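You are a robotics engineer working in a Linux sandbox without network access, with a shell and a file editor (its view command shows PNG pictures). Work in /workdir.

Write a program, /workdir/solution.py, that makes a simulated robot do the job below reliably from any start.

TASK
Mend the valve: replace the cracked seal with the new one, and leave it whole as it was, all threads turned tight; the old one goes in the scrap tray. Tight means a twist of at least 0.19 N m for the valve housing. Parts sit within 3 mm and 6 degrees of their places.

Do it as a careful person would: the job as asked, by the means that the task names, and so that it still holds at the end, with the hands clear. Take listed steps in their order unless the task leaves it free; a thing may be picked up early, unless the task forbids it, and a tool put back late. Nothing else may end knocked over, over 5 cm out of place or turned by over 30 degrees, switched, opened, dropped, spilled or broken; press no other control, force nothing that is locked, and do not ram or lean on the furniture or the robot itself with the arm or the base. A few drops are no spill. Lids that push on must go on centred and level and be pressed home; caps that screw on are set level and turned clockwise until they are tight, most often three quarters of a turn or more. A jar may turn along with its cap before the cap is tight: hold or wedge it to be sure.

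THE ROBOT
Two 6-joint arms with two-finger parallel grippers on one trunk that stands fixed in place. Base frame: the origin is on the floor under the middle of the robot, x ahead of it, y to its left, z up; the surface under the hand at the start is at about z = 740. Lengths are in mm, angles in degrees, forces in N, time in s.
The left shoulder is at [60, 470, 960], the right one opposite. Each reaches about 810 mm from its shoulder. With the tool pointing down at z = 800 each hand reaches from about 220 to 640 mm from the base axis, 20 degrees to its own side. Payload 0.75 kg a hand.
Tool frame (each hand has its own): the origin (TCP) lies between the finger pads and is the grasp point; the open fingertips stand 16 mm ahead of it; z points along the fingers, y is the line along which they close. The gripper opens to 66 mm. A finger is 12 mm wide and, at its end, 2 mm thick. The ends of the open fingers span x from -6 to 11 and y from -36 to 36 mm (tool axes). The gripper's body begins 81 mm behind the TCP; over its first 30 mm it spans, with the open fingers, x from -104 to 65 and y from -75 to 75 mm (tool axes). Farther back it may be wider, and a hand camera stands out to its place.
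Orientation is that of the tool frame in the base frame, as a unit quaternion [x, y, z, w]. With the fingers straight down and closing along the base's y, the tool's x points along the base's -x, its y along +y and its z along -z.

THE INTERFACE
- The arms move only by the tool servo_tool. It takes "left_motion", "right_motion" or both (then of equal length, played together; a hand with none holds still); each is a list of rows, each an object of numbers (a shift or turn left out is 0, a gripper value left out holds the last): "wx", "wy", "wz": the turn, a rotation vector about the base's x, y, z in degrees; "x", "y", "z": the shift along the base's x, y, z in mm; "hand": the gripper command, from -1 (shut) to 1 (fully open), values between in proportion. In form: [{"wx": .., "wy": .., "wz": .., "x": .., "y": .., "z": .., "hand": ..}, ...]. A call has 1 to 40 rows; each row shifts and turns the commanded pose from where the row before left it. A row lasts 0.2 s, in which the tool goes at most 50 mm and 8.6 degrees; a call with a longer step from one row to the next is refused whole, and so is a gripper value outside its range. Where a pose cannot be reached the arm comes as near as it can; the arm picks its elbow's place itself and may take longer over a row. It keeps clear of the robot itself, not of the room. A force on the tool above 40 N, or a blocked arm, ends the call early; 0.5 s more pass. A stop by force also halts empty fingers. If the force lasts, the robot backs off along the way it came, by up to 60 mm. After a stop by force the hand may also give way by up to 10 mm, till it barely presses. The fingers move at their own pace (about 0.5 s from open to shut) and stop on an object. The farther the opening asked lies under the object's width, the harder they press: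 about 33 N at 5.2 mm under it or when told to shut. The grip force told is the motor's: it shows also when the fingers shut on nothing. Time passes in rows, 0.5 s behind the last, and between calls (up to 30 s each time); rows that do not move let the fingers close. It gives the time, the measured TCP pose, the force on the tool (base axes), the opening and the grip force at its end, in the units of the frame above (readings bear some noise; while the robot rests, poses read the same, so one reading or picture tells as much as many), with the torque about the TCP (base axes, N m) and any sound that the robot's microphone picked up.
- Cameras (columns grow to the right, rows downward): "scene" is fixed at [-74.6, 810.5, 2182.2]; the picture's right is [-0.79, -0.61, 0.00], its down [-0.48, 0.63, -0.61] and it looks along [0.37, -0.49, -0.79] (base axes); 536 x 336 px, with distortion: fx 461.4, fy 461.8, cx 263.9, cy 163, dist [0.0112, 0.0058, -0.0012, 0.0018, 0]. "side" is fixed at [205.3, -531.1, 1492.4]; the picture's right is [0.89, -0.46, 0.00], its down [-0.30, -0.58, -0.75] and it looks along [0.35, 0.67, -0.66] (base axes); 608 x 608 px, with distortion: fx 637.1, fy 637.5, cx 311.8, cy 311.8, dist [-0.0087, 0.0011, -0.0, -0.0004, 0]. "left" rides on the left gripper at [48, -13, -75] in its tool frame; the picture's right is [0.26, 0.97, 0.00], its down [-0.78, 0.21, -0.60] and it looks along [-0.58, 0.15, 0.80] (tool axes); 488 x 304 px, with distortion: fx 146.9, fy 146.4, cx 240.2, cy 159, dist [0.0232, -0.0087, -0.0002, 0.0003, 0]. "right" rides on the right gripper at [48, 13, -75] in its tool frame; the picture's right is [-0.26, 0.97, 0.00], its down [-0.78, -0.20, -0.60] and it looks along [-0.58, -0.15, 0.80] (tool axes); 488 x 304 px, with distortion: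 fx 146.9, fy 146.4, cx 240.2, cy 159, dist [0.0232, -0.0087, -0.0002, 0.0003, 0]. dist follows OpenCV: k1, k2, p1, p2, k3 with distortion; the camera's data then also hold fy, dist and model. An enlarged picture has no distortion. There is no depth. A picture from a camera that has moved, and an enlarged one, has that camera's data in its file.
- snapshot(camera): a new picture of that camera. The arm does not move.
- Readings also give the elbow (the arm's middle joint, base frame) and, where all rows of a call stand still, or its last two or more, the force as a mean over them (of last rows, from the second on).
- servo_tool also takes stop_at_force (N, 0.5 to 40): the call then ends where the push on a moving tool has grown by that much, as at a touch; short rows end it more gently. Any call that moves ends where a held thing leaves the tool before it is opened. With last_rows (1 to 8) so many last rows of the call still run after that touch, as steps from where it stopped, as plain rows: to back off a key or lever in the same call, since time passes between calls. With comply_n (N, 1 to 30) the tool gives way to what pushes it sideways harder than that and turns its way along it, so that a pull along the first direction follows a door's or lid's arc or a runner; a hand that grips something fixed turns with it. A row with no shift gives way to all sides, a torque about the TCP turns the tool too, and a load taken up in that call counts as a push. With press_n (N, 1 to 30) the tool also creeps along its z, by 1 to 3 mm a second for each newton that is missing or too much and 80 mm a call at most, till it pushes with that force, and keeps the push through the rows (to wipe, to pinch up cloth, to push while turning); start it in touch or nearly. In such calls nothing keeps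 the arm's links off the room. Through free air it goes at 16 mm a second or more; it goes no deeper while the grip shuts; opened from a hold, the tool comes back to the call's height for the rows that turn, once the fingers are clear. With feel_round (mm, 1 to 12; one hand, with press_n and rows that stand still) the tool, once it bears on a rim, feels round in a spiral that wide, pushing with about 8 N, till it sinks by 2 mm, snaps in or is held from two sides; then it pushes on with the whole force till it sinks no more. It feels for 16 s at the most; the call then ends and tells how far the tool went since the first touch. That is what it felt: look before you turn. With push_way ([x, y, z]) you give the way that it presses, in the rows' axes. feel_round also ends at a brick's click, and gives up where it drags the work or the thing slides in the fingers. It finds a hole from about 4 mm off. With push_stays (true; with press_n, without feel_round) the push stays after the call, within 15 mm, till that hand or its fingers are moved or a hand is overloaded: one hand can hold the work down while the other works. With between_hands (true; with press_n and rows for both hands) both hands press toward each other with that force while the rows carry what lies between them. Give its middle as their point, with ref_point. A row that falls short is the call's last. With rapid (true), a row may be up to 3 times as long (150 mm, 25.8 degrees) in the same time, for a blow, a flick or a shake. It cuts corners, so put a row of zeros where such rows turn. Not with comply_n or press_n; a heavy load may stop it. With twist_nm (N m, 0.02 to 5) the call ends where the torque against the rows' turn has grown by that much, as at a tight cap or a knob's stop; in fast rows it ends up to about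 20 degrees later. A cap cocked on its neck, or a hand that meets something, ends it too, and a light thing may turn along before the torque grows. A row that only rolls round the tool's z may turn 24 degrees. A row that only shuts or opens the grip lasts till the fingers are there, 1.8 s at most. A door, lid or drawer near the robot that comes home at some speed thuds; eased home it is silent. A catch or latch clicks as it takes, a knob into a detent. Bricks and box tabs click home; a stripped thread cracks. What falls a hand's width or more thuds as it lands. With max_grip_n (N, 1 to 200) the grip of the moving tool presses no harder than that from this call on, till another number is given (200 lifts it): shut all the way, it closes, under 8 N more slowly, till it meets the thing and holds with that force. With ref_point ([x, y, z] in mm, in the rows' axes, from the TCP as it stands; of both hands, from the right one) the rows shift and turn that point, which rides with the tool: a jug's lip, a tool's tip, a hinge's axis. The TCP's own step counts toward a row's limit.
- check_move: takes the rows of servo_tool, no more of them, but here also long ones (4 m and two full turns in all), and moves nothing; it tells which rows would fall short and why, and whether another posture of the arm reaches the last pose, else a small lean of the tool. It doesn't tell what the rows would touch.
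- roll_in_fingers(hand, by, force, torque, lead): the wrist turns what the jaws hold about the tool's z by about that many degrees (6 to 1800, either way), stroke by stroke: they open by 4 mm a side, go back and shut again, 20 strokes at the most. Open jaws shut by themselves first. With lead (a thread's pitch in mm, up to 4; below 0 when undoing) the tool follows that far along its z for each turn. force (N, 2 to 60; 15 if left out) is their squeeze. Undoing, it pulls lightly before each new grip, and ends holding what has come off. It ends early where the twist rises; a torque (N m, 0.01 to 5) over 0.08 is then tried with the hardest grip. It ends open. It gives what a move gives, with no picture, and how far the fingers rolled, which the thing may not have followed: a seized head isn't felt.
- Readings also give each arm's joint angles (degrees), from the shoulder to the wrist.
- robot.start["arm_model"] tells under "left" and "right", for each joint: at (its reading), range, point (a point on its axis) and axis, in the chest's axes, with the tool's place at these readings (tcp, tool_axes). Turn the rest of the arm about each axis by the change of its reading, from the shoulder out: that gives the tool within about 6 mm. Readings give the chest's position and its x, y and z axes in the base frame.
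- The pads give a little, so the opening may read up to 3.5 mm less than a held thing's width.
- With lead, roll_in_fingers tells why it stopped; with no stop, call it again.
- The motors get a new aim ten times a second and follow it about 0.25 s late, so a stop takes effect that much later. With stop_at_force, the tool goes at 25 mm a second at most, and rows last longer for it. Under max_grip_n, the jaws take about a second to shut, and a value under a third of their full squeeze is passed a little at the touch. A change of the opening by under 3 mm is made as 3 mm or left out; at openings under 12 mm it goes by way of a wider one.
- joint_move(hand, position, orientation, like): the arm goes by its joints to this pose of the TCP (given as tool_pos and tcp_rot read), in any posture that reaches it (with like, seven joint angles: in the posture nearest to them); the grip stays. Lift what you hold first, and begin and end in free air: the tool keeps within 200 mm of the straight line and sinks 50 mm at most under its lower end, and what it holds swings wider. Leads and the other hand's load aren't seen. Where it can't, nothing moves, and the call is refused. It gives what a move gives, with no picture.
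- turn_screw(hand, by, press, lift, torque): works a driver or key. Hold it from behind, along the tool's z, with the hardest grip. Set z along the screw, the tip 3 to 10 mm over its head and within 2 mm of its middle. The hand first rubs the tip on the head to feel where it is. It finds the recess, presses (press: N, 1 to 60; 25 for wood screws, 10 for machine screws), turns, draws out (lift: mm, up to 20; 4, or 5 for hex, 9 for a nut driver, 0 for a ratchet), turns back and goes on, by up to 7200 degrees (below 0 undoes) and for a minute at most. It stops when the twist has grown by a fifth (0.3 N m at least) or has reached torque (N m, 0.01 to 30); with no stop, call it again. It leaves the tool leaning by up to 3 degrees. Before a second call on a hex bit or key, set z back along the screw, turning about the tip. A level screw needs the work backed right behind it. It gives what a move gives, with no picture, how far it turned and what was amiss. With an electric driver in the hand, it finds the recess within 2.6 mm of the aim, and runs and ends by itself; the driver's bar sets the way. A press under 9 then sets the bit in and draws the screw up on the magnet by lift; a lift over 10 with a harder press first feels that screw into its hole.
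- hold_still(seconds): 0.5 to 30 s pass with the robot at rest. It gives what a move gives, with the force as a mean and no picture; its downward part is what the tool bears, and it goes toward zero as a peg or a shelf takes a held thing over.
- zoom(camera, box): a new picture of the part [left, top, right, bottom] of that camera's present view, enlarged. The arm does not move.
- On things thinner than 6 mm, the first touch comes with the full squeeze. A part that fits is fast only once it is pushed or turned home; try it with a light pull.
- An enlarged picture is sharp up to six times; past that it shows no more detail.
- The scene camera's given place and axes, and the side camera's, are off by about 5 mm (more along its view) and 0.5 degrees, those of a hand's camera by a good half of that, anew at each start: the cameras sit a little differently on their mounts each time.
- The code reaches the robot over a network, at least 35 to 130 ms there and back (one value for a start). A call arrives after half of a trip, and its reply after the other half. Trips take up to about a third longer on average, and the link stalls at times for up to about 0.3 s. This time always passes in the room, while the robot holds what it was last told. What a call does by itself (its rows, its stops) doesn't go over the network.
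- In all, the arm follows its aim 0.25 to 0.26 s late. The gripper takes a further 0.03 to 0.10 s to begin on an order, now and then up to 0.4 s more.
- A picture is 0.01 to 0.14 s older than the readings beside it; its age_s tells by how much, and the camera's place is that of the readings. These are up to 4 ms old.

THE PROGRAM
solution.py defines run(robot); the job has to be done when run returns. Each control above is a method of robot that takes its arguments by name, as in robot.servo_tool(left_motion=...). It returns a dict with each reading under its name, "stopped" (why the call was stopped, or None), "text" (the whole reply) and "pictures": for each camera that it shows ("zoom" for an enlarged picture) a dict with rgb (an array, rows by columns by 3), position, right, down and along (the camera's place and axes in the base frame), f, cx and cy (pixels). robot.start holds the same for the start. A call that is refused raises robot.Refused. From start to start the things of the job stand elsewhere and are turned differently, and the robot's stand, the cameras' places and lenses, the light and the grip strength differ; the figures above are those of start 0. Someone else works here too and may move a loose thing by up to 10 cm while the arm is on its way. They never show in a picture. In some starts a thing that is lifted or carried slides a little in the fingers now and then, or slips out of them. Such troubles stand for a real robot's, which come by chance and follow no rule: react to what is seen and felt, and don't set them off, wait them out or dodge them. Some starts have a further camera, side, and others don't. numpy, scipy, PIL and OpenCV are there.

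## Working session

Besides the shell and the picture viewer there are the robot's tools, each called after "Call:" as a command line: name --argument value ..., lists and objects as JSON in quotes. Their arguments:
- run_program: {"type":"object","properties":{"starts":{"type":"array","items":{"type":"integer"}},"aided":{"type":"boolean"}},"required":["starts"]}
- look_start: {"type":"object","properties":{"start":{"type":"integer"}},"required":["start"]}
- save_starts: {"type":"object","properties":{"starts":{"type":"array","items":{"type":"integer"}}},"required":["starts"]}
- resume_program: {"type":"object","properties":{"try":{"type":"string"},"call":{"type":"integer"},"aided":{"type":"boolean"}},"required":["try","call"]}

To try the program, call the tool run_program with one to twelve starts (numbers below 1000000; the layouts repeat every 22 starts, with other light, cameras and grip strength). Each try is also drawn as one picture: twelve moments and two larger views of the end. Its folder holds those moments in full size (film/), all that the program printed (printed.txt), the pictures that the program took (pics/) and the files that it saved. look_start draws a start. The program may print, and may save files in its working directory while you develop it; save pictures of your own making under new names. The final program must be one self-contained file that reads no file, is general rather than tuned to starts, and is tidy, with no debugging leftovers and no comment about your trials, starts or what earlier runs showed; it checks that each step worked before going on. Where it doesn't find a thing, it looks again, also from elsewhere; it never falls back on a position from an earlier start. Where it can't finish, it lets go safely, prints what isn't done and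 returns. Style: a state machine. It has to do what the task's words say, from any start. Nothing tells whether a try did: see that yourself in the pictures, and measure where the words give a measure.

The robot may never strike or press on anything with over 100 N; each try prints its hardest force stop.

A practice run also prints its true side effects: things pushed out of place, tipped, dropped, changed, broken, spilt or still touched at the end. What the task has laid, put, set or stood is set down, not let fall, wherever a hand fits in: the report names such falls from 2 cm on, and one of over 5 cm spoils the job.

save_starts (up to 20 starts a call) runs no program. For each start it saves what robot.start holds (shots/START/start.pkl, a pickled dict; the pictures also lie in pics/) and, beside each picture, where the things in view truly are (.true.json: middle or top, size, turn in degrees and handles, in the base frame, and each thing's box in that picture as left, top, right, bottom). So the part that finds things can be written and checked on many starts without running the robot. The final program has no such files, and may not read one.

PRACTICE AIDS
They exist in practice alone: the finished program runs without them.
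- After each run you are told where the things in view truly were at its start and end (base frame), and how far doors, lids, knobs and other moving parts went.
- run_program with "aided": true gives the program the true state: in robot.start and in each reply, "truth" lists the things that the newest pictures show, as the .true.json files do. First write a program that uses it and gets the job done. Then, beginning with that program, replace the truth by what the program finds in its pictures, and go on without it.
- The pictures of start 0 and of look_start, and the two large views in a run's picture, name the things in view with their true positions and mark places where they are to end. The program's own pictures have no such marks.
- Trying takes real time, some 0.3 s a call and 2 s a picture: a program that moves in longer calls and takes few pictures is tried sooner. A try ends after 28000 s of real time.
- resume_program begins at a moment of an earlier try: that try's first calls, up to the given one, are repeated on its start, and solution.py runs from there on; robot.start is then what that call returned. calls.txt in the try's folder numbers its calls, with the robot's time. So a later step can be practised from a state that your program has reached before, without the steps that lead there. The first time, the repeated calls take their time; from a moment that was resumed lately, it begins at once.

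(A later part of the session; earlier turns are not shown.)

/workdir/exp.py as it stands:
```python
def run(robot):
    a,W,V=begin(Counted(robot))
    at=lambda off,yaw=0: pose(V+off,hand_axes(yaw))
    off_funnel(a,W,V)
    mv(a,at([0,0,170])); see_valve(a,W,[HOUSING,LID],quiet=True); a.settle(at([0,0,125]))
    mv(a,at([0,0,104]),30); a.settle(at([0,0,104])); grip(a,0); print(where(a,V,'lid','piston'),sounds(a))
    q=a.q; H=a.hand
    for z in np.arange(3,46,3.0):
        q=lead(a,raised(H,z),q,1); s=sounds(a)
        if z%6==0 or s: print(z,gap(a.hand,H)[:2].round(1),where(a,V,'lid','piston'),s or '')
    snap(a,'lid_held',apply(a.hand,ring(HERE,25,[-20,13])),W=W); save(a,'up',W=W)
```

Call:
run_program --starts '[1,23,45,67,3,4]' --aided true

```text
start 1: the program ran to its end; ended at 80 s after 65 calls; force stops 0; side effects: fv lid is still touched; picture: runs/023_start1/film.png
truly, at the start (base frame, mm): valve piston middle [520.0, 310.0, 822.0], turned -90.0 degrees; new seal middle [532.0, 38.0, 762.0], turned -80.0 degrees; valve housing middle [520.0, 310.0, 804.0], turned -90.0 degrees; housing lid middle [520.0, 310.0, 845.0], turned -90.0 degrees; overflow funnel middle [520.0, 310.0, 884.0], turned -90.0 degrees; cracked seal middle [520.0, 310.0, 789.0], turned -90.0 degrees; scrap top [520.0, -180.0, 744.0], turned -90.0 degrees; seal stand middle [532.0, 38.0, 753.0], turned -80.0 degrees; scrap tray middle [520.0, -180.0, 752.0], turned -90.0 degrees
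truly, at the end (base frame, mm): valve piston middle [520.0, 311.0, 822.0], turned -90.0 degrees; new seal middle [532.0, 38.0, 762.0], turned -80.0 degrees; valve float middle [520.0, 311.0, 819.0], turned -89.0 degrees; valve housing middle [520.0, 310.0, 804.0], turned -90.0 degrees; housing lid middle [519.0, 310.0, 889.0], turned -90.0 degrees; overflow funnel middle [372.0, 439.0, 759.0], turned -90.0 degrees; cracked seal middle [520.0, 311.0, 789.0], turned -90.0 degrees; scrap top [520.0, -180.0, 744.0], turned -90.0 degrees; seal stand middle [532.0, 38.0, 753.0], turned -80.0 degrees; leaflet middle [760.0, 78.0, 873.0], turned -92.0 degrees; scrap tray middle [520.0, -180.0, 752.0], turned -90.0 degrees
funnel 6.0 funnel[ -1   0 176]/1 piston[ 0  1 82]/0 lid[  0   0 105]/0
lid[  0   0 105]/0 piston[ 0  1 82]/0 []
3.0 [ 0.1 -0. ] lid[  0   0 109]/0 piston[ 0  1 82]/0 ['heard: pop']
6.0 [-0.3  0.3] lid[  0   0 110]/0 piston[ 0  1 82]/0 
12.0 [-1.   0.4] lid[ -1   1 116]/0 piston[ 0  1 82]/0 
18.0 [-1.3  0.2] lid[ -1   1 122]/0 piston[ 0  1 82]/0 
24.0 [-0.7  0.3] lid[ -1   0 128]/0 piston[ 0  1 82]/0 
30.0 [-1.7  0.7] lid[ -2   1 134]/0 piston[ 0  1 82]/0 
36.0 [-1.4  0.5] lid[ -2   1 139]/0 piston[ 0  1 82]/0 
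42.0 [-1.5  0.5] lid[ -2   1 145]/0 piston[ 0  1 82]/0 
saved up at call 65

start 23: the program ran to its end; ended at 88 s after 71 calls; force stops 0; side effects: fv lid is still touched; picture: runs/023_start23/film.png
truly, at the start (base frame, mm): valve piston middle [520.0, 310.0, 822.0], turned -90.0 degrees; new seal middle [532.0, 38.0, 762.0], turned -80.0 degrees; valve housing middle [520.0, 310.0, 804.0], turned -90.0 degrees; housing lid middle [520.0, 310.0, 845.0], turned -90.0 degrees; overflow funnel middle [520.0, 310.0, 884.0], turned -90.0 degrees; cracked seal middle [520.0, 310.0, 789.0], turned -90.0 degrees; scrap top [520.0, -180.0, 744.0], turned -90.0 degrees; seal stand middle [532.0, 38.0, 753.0], turned -80.0 degrees; scrap tray middle [520.0, -180.0, 752.0], turned -90.0 degrees
truly, at the end (base frame, mm): valve piston middle [520.0, 311.0, 822.0], turned -90.0 degrees; new seal middle [532.0, 38.0, 762.0], turned -80.0 degrees; valve float middle [521.0, 311.0, 819.0], turned -90.0 degrees; valve housing middle [520.0, 310.0, 804.0], turned -90.0 degrees; housing lid middle [521.0, 311.0, 888.0], turned -90.0 degrees; overflow funnel middle [369.0, 437.0, 759.0], turned -90.0 degrees; cracked seal middle [520.0, 311.0, 789.0], turned -90.0 degrees; scrap top [520.0, -180.0, 744.0], turned -90.0 degrees; seal stand middle [532.0, 38.0, 753.0], turned -80.0 degrees; leaflet middle [760.0, 78.0, 873.0], turned -92.0 degrees; scrap tray middle [520.0, -180.0, 752.0], turned -90.0 degrees
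funnel 6.0 funnel[ -2  -1 180]/1 piston[ 0  1 82]/0 lid[  0   0 105]/0
lid[  0   0 105]/0 piston[ 0  1 82]/0 []
3.0 [-0.3  0.2] lid[  0   1 109]/0 piston[ 0  1 82]/0 ['heard: pop']
6.0 [-0.5  0.5] lid[  0   1 110]/0 piston[ 0  1 82]/0 
12.0 [-0.4  0.9] lid[  0   1 115]/0 piston[ 0  1 82]/0 
18.0 [0.2 1.2] lid[  0   1 121]/0 piston[ 0  1 82]/0 
24.0 [0.6 0.9] lid[  1   1 128]/0 piston[ 0  1 82]/0 
30.0 [0.5 1. ] lid[  0   1 133]/0 piston[ 0  1 82]/0 
36.0 [0.3 1. ] lid[  0   1 139]/0 piston[ 0  1 82]/0 
42.0 [1.  0.8] lid[  1   1 146]/0 piston[ 0  1 82]/0 
saved up at call 71

start 45: the program ran to its end; ended at 104 s after 81 calls; force stops 0; side effects: fv lid is still touched; picture: runs/023_start45/film.png
truly, at the start (base frame, mm): valve piston middle [520.0, 310.0, 822.0], turned -90.0 degrees; new seal middle [532.0, 38.0, 762.0], turned -80.0 degrees; valve housing middle [520.0, 310.0, 804.0], turned -90.0 degrees; housing lid middle [520.0, 310.0, 845.0], turned -90.0 degrees; overflow funnel middle [520.0, 310.0, 884.0], turned -90.0 degrees; scrap top [520.0, -180.0, 744.0], turned -90.0 degrees; seal stand middle [532.0, 38.0, 753.0], turned -80.0 degrees; scrap tray middle [520.0, -180.0, 752.0], turned -90.0 degrees
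truly, at the end (base frame, mm): valve piston middle [520.0, 311.0, 822.0], turned -90.0 degrees; new seal middle [532.0, 38.0, 762.0], turned -80.0 degrees; valve float middle [520.0, 311.0, 819.0], turned -90.0 degrees; valve housing middle [520.0, 310.0, 804.0], turned -90.0 degrees; housing lid middle [520.0, 311.0, 886.0], turned -90.0 degrees; overflow funnel middle [374.0, 439.0, 759.0], turned -90.0 degrees; scrap top [520.0, -180.0, 744.0], turned -90.0 degrees; seal stand middle [532.0, 38.0, 753.0], turned -80.0 degrees; leaflet middle [760.0, 78.0, 873.0], turned -92.0 degrees; scrap tray middle [520.0, -180.0, 752.0], turned -90.0 degrees
funnel 2.0 funnel[ -1   0 179]/1 piston[ 0  1 82]/1 lid[  0   0 105]/0
lid[  0   0 105]/0 piston[ 0  1 82]/1 []
3.0 [-0. -0.] lid[  0   0 107]/0 piston[ 0  1 82]/1 ['heard: pop']
6.0 [-0.7  0.2] lid[ -1   0 109]/0 piston[ 0  1 82]/1 
12.0 [-0.5  0.3] lid[ -1   0 113]/0 piston[ 0  1 82]/1 
18.0 [-0.  -0.1] lid[  0   0 119]/0 piston[ 0  1 82]/1 
24.0 [-0.9  0.4] lid[ -1   1 126]/0 piston[ 0  1 82]/1 
30.0 [0.1 0.3] lid[  0   1 132]/0 piston[ 0  1 82]/1 
36.0 [-0.3  0.6] lid[  0   1 138]/0 piston[ 0  1 82]/1 
42.0 [0.4 0.4] lid[  0   1 144]/0 piston[ 0  1 82]/1 
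saved up at call 81

start 67: the program ran to its end; ended at 106 s after 82 calls; force stops 0; side effects: fv lid is still touched; picture: runs/023_start67/film.png
truly, at the start (base frame, mm): valve piston middle [520.0, 310.0, 822.0], turned -90.0 degrees; new seal middle [532.0, 38.0, 762.0], turned -80.0 degrees; backing collar middle [520.0, 310.0, 799.0], turned -90.0 degrees; valve housing middle [520.0, 310.0, 804.0], turned -90.0 degrees; housing lid middle [520.0, 310.0, 845.0], turned -90.0 degrees; overflow funnel middle [520.0, 310.0, 884.0], turned -90.0 degrees; cracked seal middle [520.0, 310.0, 789.0], turned -90.0 degrees; scrap top [520.0, -180.0, 744.0], turned -90.0 degrees; scrap tray middle [520.0, -180.0, 752.0], turned -90.0 degrees
truly, at the end (base frame, mm): valve piston middle [520.0, 310.0, 822.0], turned -90.0 degrees; new seal middle [532.0, 38.0, 762.0], turned -80.0 degrees; backing collar middle [520.0, 311.0, 799.0], turned -90.0 degrees; valve float middle [520.0, 310.0, 819.0], turned -91.0 degrees; valve housing middle [520.0, 310.0, 804.0], turned -90.0 degrees; housing lid middle [520.0, 310.0, 888.0], turned -90.0 degrees; overflow funnel middle [372.0, 439.0, 759.0], turned -90.0 degrees; cracked seal middle [520.0, 311.0, 789.0], turned -90.0 degrees; scrap top [520.0, -180.0, 744.0], turned -90.0 degrees; seal stand middle [532.0, 38.0, 753.0], turned -80.0 degrees; leaflet middle [760.0, 78.0, 873.0], turned -92.0 degrees; scrap tray middle [520.0, -180.0, 752.0], turned -90.0 degrees
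funnel 8.0 funnel[  2  -1 178]/1 piston[ 0  0 82]/1 lid[  0   0 105]/0
lid[  0   0 105]/0 piston[ 0  0 82]/1 []
3.0 [ 0.6 -0.2] lid[  1   0 109]/0 piston[ 0  0 82]/1 ['heard: pop']
6.0 [ 0.1 -0.1] lid[  0   0 110]/0 piston[ 0  0 82]/1 
12.0 [-0.5  0.1] lid[  0   0 116]/0 piston[ 0  0 82]/1 
18.0 [ 0.1 -0.2] lid[  0   0 121]/0 piston[ 0  0 82]/1 
24.0 [ 0.4 -0.2] lid[  1   0 127]/0 piston[ 0  0 82]/1 
30.0 [ 0.5 -0.2] lid[  1   0 135]/0 piston[ 0  0 82]/1 
36.0 [0.1 0.2] lid[  0   0 139]/0 piston[ 0  0 82]/1 
42.0 [0.2 0.1] lid[  0   0 145]/0 piston[ 0  0 82]/1 
saved up at call 82

start 3: the program ran to its end; ended at 88 s after 67 calls; force stops 0; side effects: fv lid is still touched; fv worn does not stay where it was left; picture: runs/023_start3/film.png
truly, at the start (base frame, mm): valve piston middle [520.0, 310.0, 822.0], turned -90.0 degrees; new seal middle [368.0, 131.0, 762.0], turned -86.0 degrees; backing collar middle [520.0, 310.0, 799.0], turned -90.0 degrees; valve housing middle [520.0, 310.0, 804.0], turned -90.0 degrees; housing lid middle [520.0, 310.0, 845.0], turned -90.0 degrees; overflow funnel middle [520.0, 310.0, 884.0], turned -90.0 degrees; cracked seal middle [520.0, 310.0, 789.0], turned -90.0 degrees; scrap top [520.0, -180.0, 744.0], turned -90.0 degrees; seal stand middle [368.0, 131.0, 753.0], turned -86.0 degrees; scrap tray middle [520.0, -180.0, 752.0], turned -90.0 degrees
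truly, at the end (base frame, mm): valve piston middle [519.0, 309.0, 849.0], turned -89.0 degrees; new seal middle [368.0, 131.0, 762.0], turned -86.0 degrees; backing collar middle [519.0, 309.0, 826.0], turned -89.0 degrees; valve float middle [518.0, 309.0, 846.0], turned -89.0 degrees; valve housing middle [520.0, 310.0, 804.0], turned -90.0 degrees; housing lid middle [520.0, 310.0, 887.0], turned -90.0 degrees; overflow funnel middle [369.0, 440.0, 759.0], turned -90.0 degrees; cracked seal middle [519.0, 309.0, 816.0], turned -89.0 degrees; scrap top [520.0, -180.0, 744.0], turned -90.0 degrees; seal stand middle [368.0, 131.0, 753.0], turned -86.0 degrees; leaflet middle [758.0, 148.0, 873.0], turned -97.0 degrees; scrap tray middle [520.0, -180.0, 752.0], turned -90.0 degrees
funnel 6.0 funnel[ -3   0 179]/1 piston[ 0  0 82]/1 lid[  0   0 105]/0
lid[  0   0 105]/0 piston[ 0  0 82]/1 []
3.0 [ 1.3 -0.4] lid[  1   0 110]/0 piston[ 0  0 82]/0 ['heard: pop']
6.0 [ 1.1 -0.4] lid[  2  -1 112]/0 piston[ 0 -1 82]/1 
12.0 [ 1.2 -0.1] lid[  1   0 116]/0 piston[ 0  0 82]/0 
18.0 [ 0.2 -0. ] lid[  0   0 120]/0 piston[ 0 -1 83]/0 
24.0 [-0.6  0.1] lid[  0   0 127]/0 piston[-1 -1 90]/0 
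30.0 [-0.4  0.2] lid[  0   0 131]/0 piston[-1 -1 94]/0 
36.0 [0.4 0.1] lid[  1   0 140]/0 piston[  0  -1 102]/0 
42.0 [0.6 0.2] lid[  1   0 144]/0 piston[  0  -1 106]/0 
saved up at call 67

start 4: the program ran to its end; ended at 95 s after 77 calls; force stops 0; side effects: fv lid is still touched; picture: runs/023_start4/film.png
truly, at the start (base frame, mm): valve piston middle [520.0, 310.0, 822.0], turned -90.0 degrees; new seal middle [493.0, 149.0, 762.0], turned -58.0 degrees; valve housing middle [520.0, 310.0, 804.0], turned -90.0 degrees; housing lid middle [520.0, 310.0, 845.0], turned -90.0 degrees; overflow funnel middle [520.0, 310.0, 884.0], turned -90.0 degrees; cracked seal middle [520.0, 310.0, 789.0], turned -90.0 degrees; scrap top [520.0, -180.0, 744.0], turned -90.0 degrees; seal stand middle [493.0, 149.0, 753.0], turned -58.0 degrees; scrap tray middle [520.0, -180.0, 752.0], turned -90.0 degrees
truly, at the end (base frame, mm): valve piston middle [520.0, 311.0, 822.0], turned -90.0 degrees; new seal middle [493.0, 149.0, 762.0], turned -58.0 degrees; valve float middle [520.0, 311.0, 819.0], turned -89.0 degrees; valve housing middle [520.0, 310.0, 804.0], turned -90.0 degrees; housing lid middle [519.0, 310.0, 889.0], turned -90.0 degrees; overflow funnel middle [372.0, 439.0, 759.0], turned -90.0 degrees; cracked seal middle [520.0, 311.0, 789.0], turned -90.0 degrees; scrap top [520.0, -180.0, 744.0], turned -90.0 degrees; leaflet middle [718.0, 254.0, 873.0], turned -102.0 degrees; seal stand middle [493.0, 149.0, 753.0], turned -58.0 degrees; scrap tray middle [520.0, -180.0, 752.0], turned -90.0 degrees
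funnel 8.0 funnel[  0  -1 176]/1 piston[ 0  1 82]/1 lid[  0   0 105]/0
lid[  0   0 105]/0 piston[ 0  1 82]/1 []
3.0 [ 0.2 -0.2] lid[  0   0 109]/0 piston[ 0  1 82]/1 ['heard: pop']
6.0 [ 0.  -0.1] lid[  0   0 110]/0 piston[ 0  1 82]/1 
12.0 [-0.4  0.2] lid[ -1   0 115]/0 piston[ 0  1 82]/1 
18.0 [-0.6  0.1] lid[ -1   0 122]/0 piston[ 0  1 82]/1 
24.0 [0.  0.2] lid[  0   0 127]/0 piston[ 0  1 82]/1 
30.0 [-0.9  0.1] lid[ -1   0 134]/0 piston[ 0  1 82]/1 
36.0 [-0.8  0.2] lid[ -1   0 139]/0 piston[ 0  1 82]/1 
42.0 [-0.1 -0. ] lid[  0   0 145]/0 piston[ 0  1 82]/1 
saved up at call 77
```

```bash
cd /workdir && ls && wc -l p*.py xlib.py exp.py && cat p1_geometry.py p2_vision.py
```

```text
an1.py
an2.py
an3.py
an4.py
an5.py
an6.py
an7.py
ba.py
dev.py
exp.py
items3.pkl
items4.pkl
kin.py
mk.sh
p1_geometry.py
p2_vision.py
p3_things.py
p4_arm.py
pics
runs
shots
show_starts.py
showlog.py
solution.py
start0
vis.py
xlib.py
   81 p1_geometry.py
  260 p2_vision.py
   39 p3_things.py
  232 p4_arm.py
  104 xlib.py
   11 exp.py
  727 total
import cv2
import numpy as np
from scipy.linalg import block_diag
from scipy.spatial import ConvexHull
from scipy.spatial.transform import Rotation


# ---------------------------------------------------------------- geometry

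UP = np.array([0.0, 0.0, 1.0])


def turn(vector):
    return Rotation.from_rotvec(np.asarray(vector, float), degrees=True).as_matrix()


def turn_of(matrix):
    return Rotation.from_matrix(matrix).as_rotvec(degrees=True)


def pose(place=(0, 0, 0), axes=None):
    T = np.eye(4)
    T[:3, 3] = place
    if axes is not None:
        T[:3, :3] = axes
    return T


def inv(T):
    return pose(-T[:3, :3].T @ T[:3, 3], T[:3, :3].T)


def apply(T, points):
    return np.asarray(points, float) @ T[:3, :3].T + T[:3, 3]


def unit(v):
    v = np.asarray(v, float)
    return v / np.maximum(np.linalg.norm(v, axis=-1, keepdims=True), 1e-12)


def gap(A, B):
    """The shift and turn (outer axes) that take pose B to pose A."""
    return np.r_[A[:3, 3] - B[:3, 3], turn_of(A[:3, :3] @ B[:3, :3].T)]


def nudged(T, x):
    """The pose shifted by x[:3] and turned by x[3:] about its own origin."""
    return pose(T[:3, 3] + x[:3], turn(x[3:]) @ T[:3, :3])


def raised(T, dz):
    return pose(T[:3, 3] + dz * UP, T[:3, :3])


def tilt(T):
    return np.degrees(np.arccos(np.clip(T[2, 2], -1, 1)))


def upright(T):
    """The turn vector that stands the pose's z axis straight up."""
    return unit(np.cross(T[:3, 2], UP)) * tilt(T)


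def bearing(v):
    return np.degrees(np.arctan2(v[1], v[0]))


def heading(angle):
    return np.array([np.cos(np.radians(angle)), np.sin(np.radians(angle)), 0.0])


def hand_axes(yaw, lean=0.0):
    """Fingers down, camera looking along the bearing yaw, fingertips leaning that way by lean."""
    return turn([0, 0, yaw]) @ turn([0, -lean, 0]) @ np.diag([-1.0, 1.0, -1.0])


def yaw_of(T):
    return bearing(T[:3, 1]) - 90 + 360 * (bearing(T[:3, 1]) < -90)


# ---------------------------------------------------------------- shapes

COLOURS = dict(table=(105, 130, 152), wood=(200, 155, 88), grey=(118, 120, 124), white=(215, 212, 206),
               green=(45, 150, 58), blue=(35, 100, 190), orange=(225, 110, 30), red=(210, 55, 35),
               black=(35, 35, 36), yellow=(225, 175, 30))
LOG_COLOURS = np.log(np.array(list(COLOURS.values())) + 10.0)


def rounded(corners):
    """An outline of (radius, height[, rounding]) corners as a polygon."""
    at = np.array([c[:2] for c in corners], float)
    points = []
    for i, corner in enumerate(corners):
        size = corner[2] if len(corner) > 2 else 0
        before, after = unit(at[i - 1] - at[i]), unit(at[(i + 1) % len(at)] - at[i])
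        for t in (0, 1 / 3, 2 / 3, 1) if size > 0 else (0,):
            bow = ((1 - t) ** 2 * before + t ** 2 * after) / ((1 - t) ** 2 + t ** 2 + 2 ** 0.5 * t * (1 - t))
            points.append(at[i] + max(size, 0) * bow)
    return np.array(points)


class Turned:
    """A solid turned about its z axis; its outline runs anticlockwise in the (radius, height) plane."""

    def __init__(self, colour, corners):
        self.colour = list(COLOURS).index(colour)
        self.a = rounded(corners)
        self.ab = np.roll(self.a, -1, 0) - self.a
        self.n = unit(self.ab)[:, ::-1] * [1, -1]
        self.n_before = np.roll(self.n, 1, 0)
        bend = self.n_before[:, 0] * self.n[:, 1] - self.n_before[:, 1] * self.n[:, 0]
        self.ridges = np.flatnonzero((bend > 1e-6) & (self.a[:, 0] > 0.1))
        self.middle = (self.a[:, 1].min() + self.a[:, 1].max()) / 2 * UP
        self.size = np.hypot(self.a[:, 0], self.a[:, 1] - self.middle[2]).max()

    def contour(self, eye, step):
        """Points, tangents and outward directions of the silhouette seen from eye."""
        found = []
        for i in self.ridges:
            r, z = self.a[i]
            angle = np.linspace(0, 2 * np.pi, int(max(16, 2 * np.pi * r / step)), endpoint=False)
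            out = np.stack([np.cos(angle), np.sin(angle), 0 * angle], 1)
            p = r * out + z * UP
            n1, n2 = (n[0] * out + n[1] * UP for n in (self.n_before[i], self.n[i]))
            k = ((eye - p) * n1).sum(1) * ((eye - p) * n2).sum(1) < 0
            found.append((p[k], np.cross(UP, out[k]), (n1 + n2)[k]))
        rho, phi = max(np.hypot(*eye[:2]), 1e-6), np.arctan2(eye[1], eye[0])
        for a, ab, n in zip(self.a, self.ab, self.n):
            length = np.linalg.norm(ab)
            if n[0] < 0.1 or length < 3:
                continue
            cos = (a[0] - n[1] * (eye[2] - a[1]) / n[0]) / rho
            if abs(cos) > 0.97:
                continue
            count = int(length * np.sqrt(1 - cos ** 2) * rho / np.linalg.norm(eye - a[1] * UP) / step) + 1
            u = (np.arange(count)[:, None] + 0.5) / count
            for angle in (phi + np.arccos(cos), phi - np.arccos(cos)):
                plane = np.array([[np.cos(angle), np.sin(angle), 0], UP])
                found.append(((a + u * ab) @ plane, 0 * u + ab @ plane / length, 0 * u + n @ plane))
        return map(np.vstack, zip(*found))

    def hit(self, eye, rays):
        """How far each unit ray goes till it meets the solid."""
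        far = np.full(len(rays), np.inf)
        near = (self.middle - eye) @ (self.middle - eye) - (rays @ (self.middle - eye)) ** 2 < self.size ** 2
        d = rays[near]
        nr, nz = self.n.T
        k, dz = (self.n * self.a).sum(1) - nz * eye[2], d[:, 2:] * nz
        A = nr ** 2 * (d[:, :2] ** 2).sum(1)[:, None] - dz ** 2
        B = nr ** 2 * (d[:, :2] @ eye[:2])[:, None] + k * dz
        C = nr ** 2 * (eye[:2] @ eye[:2]) - k ** 2
        with np.errstate(all="ignore"):
            root = np.sqrt(np.where(np.abs(nr) < 1e-6, 0, B * B - A * C))
            for t in ((-B - root) / A, (-B + root) / A):
                r = np.hypot(eye[0] + t * d[:, :1], eye[1] + t * d[:, 1:2]) - self.a[:, 0]
                z = eye[2] + t * d[:, 2:] - self.a[:, 1]
                u = (r * self.ab[:, 0] + z * self.ab[:, 1]) / (self.ab ** 2).sum(1)
                on = (t > 0) & (u >= 0) & (u <= 1) & (np.abs(r * nr + z * nz) < 0.01)
                far[near] = np.minimum(far[near], np.where(on, t, np.inf).min(1, initial=np.inf))
        return far


class Block:
    """The convex solid round some points."""

    def __init__(self, colour, points):
        self.colour = list(COLOURS).index(colour)
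        self.points = np.asarray(points, float)
        hull = ConvexHull(self.points)
        self.middle = self.points.mean(0)
        self.planes = np.unique(hull.equations.round(6), axis=0)
        face, side = np.nonzero(hull.neighbors > np.arange(len(hull.neighbors))[:, None])
        self.ends = self.points[np.stack([hull.simplices[face, (side + i) % 3] for i in (1, 2)])]
        self.faces = hull.equations[np.stack([face, hull.neighbors[face, side]])]

    def contour(self, eye, step):
        facing = self.faces @ np.r_[eye, 1]
        found = [np.zeros((3, 0, 3))]
        for i in np.flatnonzero(facing[0] * facing[1] < 0):
            a, b = self.ends[:, i]
            count = int(np.linalg.norm(np.cross(b - a, unit(eye - a))) / step)
            u = (np.arange(count)[:, None] + 0.5) / max(count, 1)
            found.append((a + u * (b - a), 0 * u + unit(b - a), 0 * u + self.faces[:, i, :3].sum(0)))
        return map(np.vstack, zip(*found))

    def hit(self, eye, rays):
        rate = rays @ self.planes[:, :3].T
        with np.errstate(all="ignore"):
            t = -(self.planes @ np.r_[eye, 1]) / rate
        first, last = np.where(rate < 0, t, 0).max(1), np.where(rate > 0, t, np.inf).min(1)
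        return np.where((first < last) & (first > 0), first, np.inf)


def slab(colour, half_x, half_y, corner, corners):
    """A box with rounded upright edges; corners give its side as (inset, height[, rounding])."""
    side = rounded([(-9, corners[0][1])] + [(-c[0],) + tuple(c[1:]) for c in corners] + [(-9, corners[-1][1])])
    return Block(colour, [[sx * (half_x - corner + (corner + r) * np.cos(a)),
                           sy * (half_y - corner + (corner + r) * np.sin(a)), z]
                          for r, z in side[1:-1] for sx in (1, -1) for sy in (1, -1)
                          for a in np.radians([0, 30, 60, 90])])


# ---------------------------------------------------------------- fitting shapes to pictures

class View:
    """A picture with its lens, the camera's pose as read, and a mask of what the fingers hide."""

    def __init__(self, picture):
        self.rgb = picture["rgb"]
        self.f = np.array([picture["f"], picture.get("fy", picture["f"])], float)
        self.c = np.array([picture["cx"], picture["cy"]], float)
        self.dist = np.array(picture.get("dist", np.zeros(5)), float)
        axes = np.stack([picture["right"], picture["down"], picture["along"]], 1)
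        self.read = pose(picture["position"], Rotation.from_matrix(axes).as_matrix())
        self.camera = self.read
        self.soft = cv2.GaussianBlur(self.rgb.astype(np.float32), (0, 0), 0.6)
        self.hidden = np.zeros(self.rgb.shape[:2], np.uint8)

    def project(self, points):
        """Pixels of points given in the camera's frame."""
        xy = points[..., :2] / np.maximum(points[..., 2:], 1e-3)
        x, y, r2 = xy[..., :1], xy[..., 1:], np.minimum((xy ** 2).sum(-1, keepdims=True), 4)
        k1, k2, p1, p2 = self.dist[:4]
        skew = np.concatenate([2 * p1 * x * y + p2 * (r2 + 2 * x * x), p1 * (r2 + 2 * y * y) + 2 * p2 * x * y], -1)
        return (xy * (1 + k1 * r2 + k2 * r2 * r2) + skew) * self.f + self.c

    def rays(self, uv):
        d = np.concatenate([(uv - self.c) / self.f, np.ones(uv.shape[:-1] + (1,))], -1)
        for _ in range(4 if self.dist.any() else 0):
            d[..., :2] += (uv - self.project(d)) / self.f
        return unit(d)

    def free(self, uv):
        h, w = self.hidden.shape
        u, v = np.moveaxis(np.round(np.clip(uv, -9, 9999)).astype(int), -1, 0)
        inside = (u >= 2) & (u < w - 2) & (v >= 2) & (v < h - 2)
        return inside & (self.hidden[np.clip(v, 0, h - 1), np.clip(u, 0, w - 1)] == 0)

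    def sample(self, uv):
        uv = uv.astype(np.float32)
        return cv2.remap(self.soft, uv[..., 0], uv[..., 1], cv2.INTER_LINEAR, borderMode=cv2.BORDER_REPLICATE)

    def hide(self, scene, margin):
        """Masks convex solids (shape, pose in the camera's frame), widened by margin radians."""
        mask = np.zeros_like(self.hidden)
        for shape, T in scene:
            uv = np.clip(self.project(apply(T, shape.points)), -2e4, 2e4)
            cv2.fillConvexPoly(mask, cv2.convexHull(np.round(uv).astype(np.int32)), 1)
        size = 2 * int(margin * self.f[0] + 0.5) + 1
        self.hidden |= cv2.dilate(mask, cv2.getStructuringElement(cv2.MORPH_ELLIPSE, (size, size)))


def cast(scene, rays):
    """Which of the scene's (shape, pose) each ray meets first (-1: none), and how far off."""
    far = np.stack([np.full(len(rays), 1e9)] + [s.hit(inv(T)[:3, 3], rays @ T[:3, :3]) for s, T in scene])
    return far.argmin(0) - 1, far.min(0)


def outline(view, scene, count):
    """Visible edges of the scene's first count shapes: points, pixels, normals, colour steps, owners."""
    found = []
    for i, (shape, T) in enumerate(scene[:count]):
        eye = inv(T)[:3, 3]
        p, along, out = shape.contour(eye, 4 * np.linalg.norm(eye - shape.middle) / view.f[0])
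        p, along, out = apply(T, p), along @ T[:3, :3].T, out @ T[:3, :3].T
        away = unit(np.cross(along, p))
        away *= np.sign((away * out).sum(1))[:, None]
        uv = view.project(p)
        n = unit(view.project(p + 0.05 * along) - uv)[:, ::-1] * [1, -1]
        n *= np.sign((n * (view.project(p + 0.05 * away) - uv)).sum(1))[:, None]
        k = (p[:, 2] > 10) & view.free(uv - 2 * n) & view.free(uv + 2 * n)
        found.append((p[k], uv[k], n[k], np.full(k.sum(), i)))
    p, uv, n, owner = map(np.concatenate, zip(*found))
    probes = uv[:, None] + np.array([-2.2, -0.7, 1.0, 2.5])[:, None] * n[:, None]
    who, far = (a.reshape(-1, 4) for a in cast(scene, view.rays(probes.reshape(-1, 2))))
    colour = np.array([shape.colour for shape, _ in scene] + [0])[who]
    behind = far - np.linalg.norm(p, axis=1)[:, None]
    k = ((who[:, 1] == owner) & (np.abs(behind[:, 1]) < 10) & (behind[:, 2] > -6)
         & (colour[:, 0] == colour[:, 1]) & (colour[:, 1] != colour[:, 2]) & (colour[:, 2] == colour[:, 3]))
    return p[k], uv[k], n[k], (LOG_COLOURS[colour[:, 2]] - LOG_COLOURS[colour[:, 1]])[k], owner[k]


def unshaded(log_colour):
    return log_colour - 0.6 * log_colour.mean(-1, keepdims=True)


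def find_edges(view, uv, n, step, reach):
    """How far along each normal the edge with the expected colour step lies, and whether there is one."""
    t = np.arange(-reach - 3, reach + 3.01, 0.5)
    at = uv[:, None] + t[:, None] * n[:, None]
    line = view.sample(at)
    logs, want, t = np.log(line + 10), unshaded(step), t[6:-6]
    seen = unshaded(logs[:, 9:-3] - logs[:, 3:-9])
    size = np.linalg.norm(want, axis=1, keepdims=True)
    along = (seen * want[:, None]).sum(-1) / size
    across = np.sqrt(np.maximum((seen ** 2).sum(-1) - along ** 2, 0))
    score = view.free(at[:, 6:-6]) * (along - 0.4 * across) / size
    best, rows = (score * (1 - 0.35 * (t / reach) ** 2)).argmax(1), np.arange(len(uv))
    there = (score[rows, best] > 0.2) & (best > 0) & (best < len(t) - 1)
    window = line[rows[:, None], best[:, None] + np.arange(1, 12)]
    slope = (np.diff(window, axis=1) * (window[:, 8] - window[:, 2])[:, None]).sum(-1)
    slope = np.maximum(slope - 0.35 * np.maximum(slope.max(1, keepdims=True), 0), 0)
    return t[best] + slope @ np.arange(-2.25, 2.3, 0.5) / (slope.sum(1) + 1e-9), there


def pixel_rates(view, p, n, pivot):
    """How edges move along their normals as the body shifts and turns about pivot."""
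    g = np.concatenate([n * view.f, -(n * view.f * p[:, :2] / p[:, 2:]).sum(1, keepdims=True)], 1) / p[:, 2:]
    return np.concatenate([g, np.radians(np.cross(p - pivot, g))], 1)


class Fit:
    """The pose in the camera's frame at which a body's edges lie on those of the picture.

    body is a list of (shape, pose in the body), others one of (shape, pose in the camera's frame);
    spread gives how far the guess may be off, along and about the body's own axes.
    """

    def __init__(self, view, body, guess, spread, others=(), reaches=(10, 6, 4, 3)):
        axes = np.kron(np.eye(2), guess[:3, :3])
        prior = axes @ np.diag(1 / np.asarray(spread, float) ** 2) @ axes.T
        self.T, self.info, self.share, self.count = guess, prior, 0.0, 0
        for reach in reaches:
            scene = [(shape, self.T @ place) for shape, place in body] + list(others)
            p, uv, n, step, owner = outline(view, scene, len(body))
            if len(p) < 8:
                self.share, self.count = 0.0, 0
                break
            t, there = find_edges(view, uv, n, step, reach)
            J, x, dx = pixel_rates(view, p, n, self.T[:3, 3]), gap(self.T, guess), np.zeros(6)
            for limit in np.geomspace(1.2 * reach, max(reach / 3, 1.0), 6):
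                w = there * np.maximum(1 - ((t - J @ dx) / limit) ** 2, 0) ** 2 / (limit / 2) ** 2
                self.info = (J.T * w) @ J + prior
                dx = np.linalg.solve(self.info, (J.T * w) @ t - prior @ x)
            self.T = nudged(self.T, dx)
            self.good, self.owner = there & (np.abs(t - J @ dx) < 1.2), owner
            self.share, self.count = self.good.mean(), self.good.sum()
            self.marks = uv + n * (J @ dx)[:, None]
```

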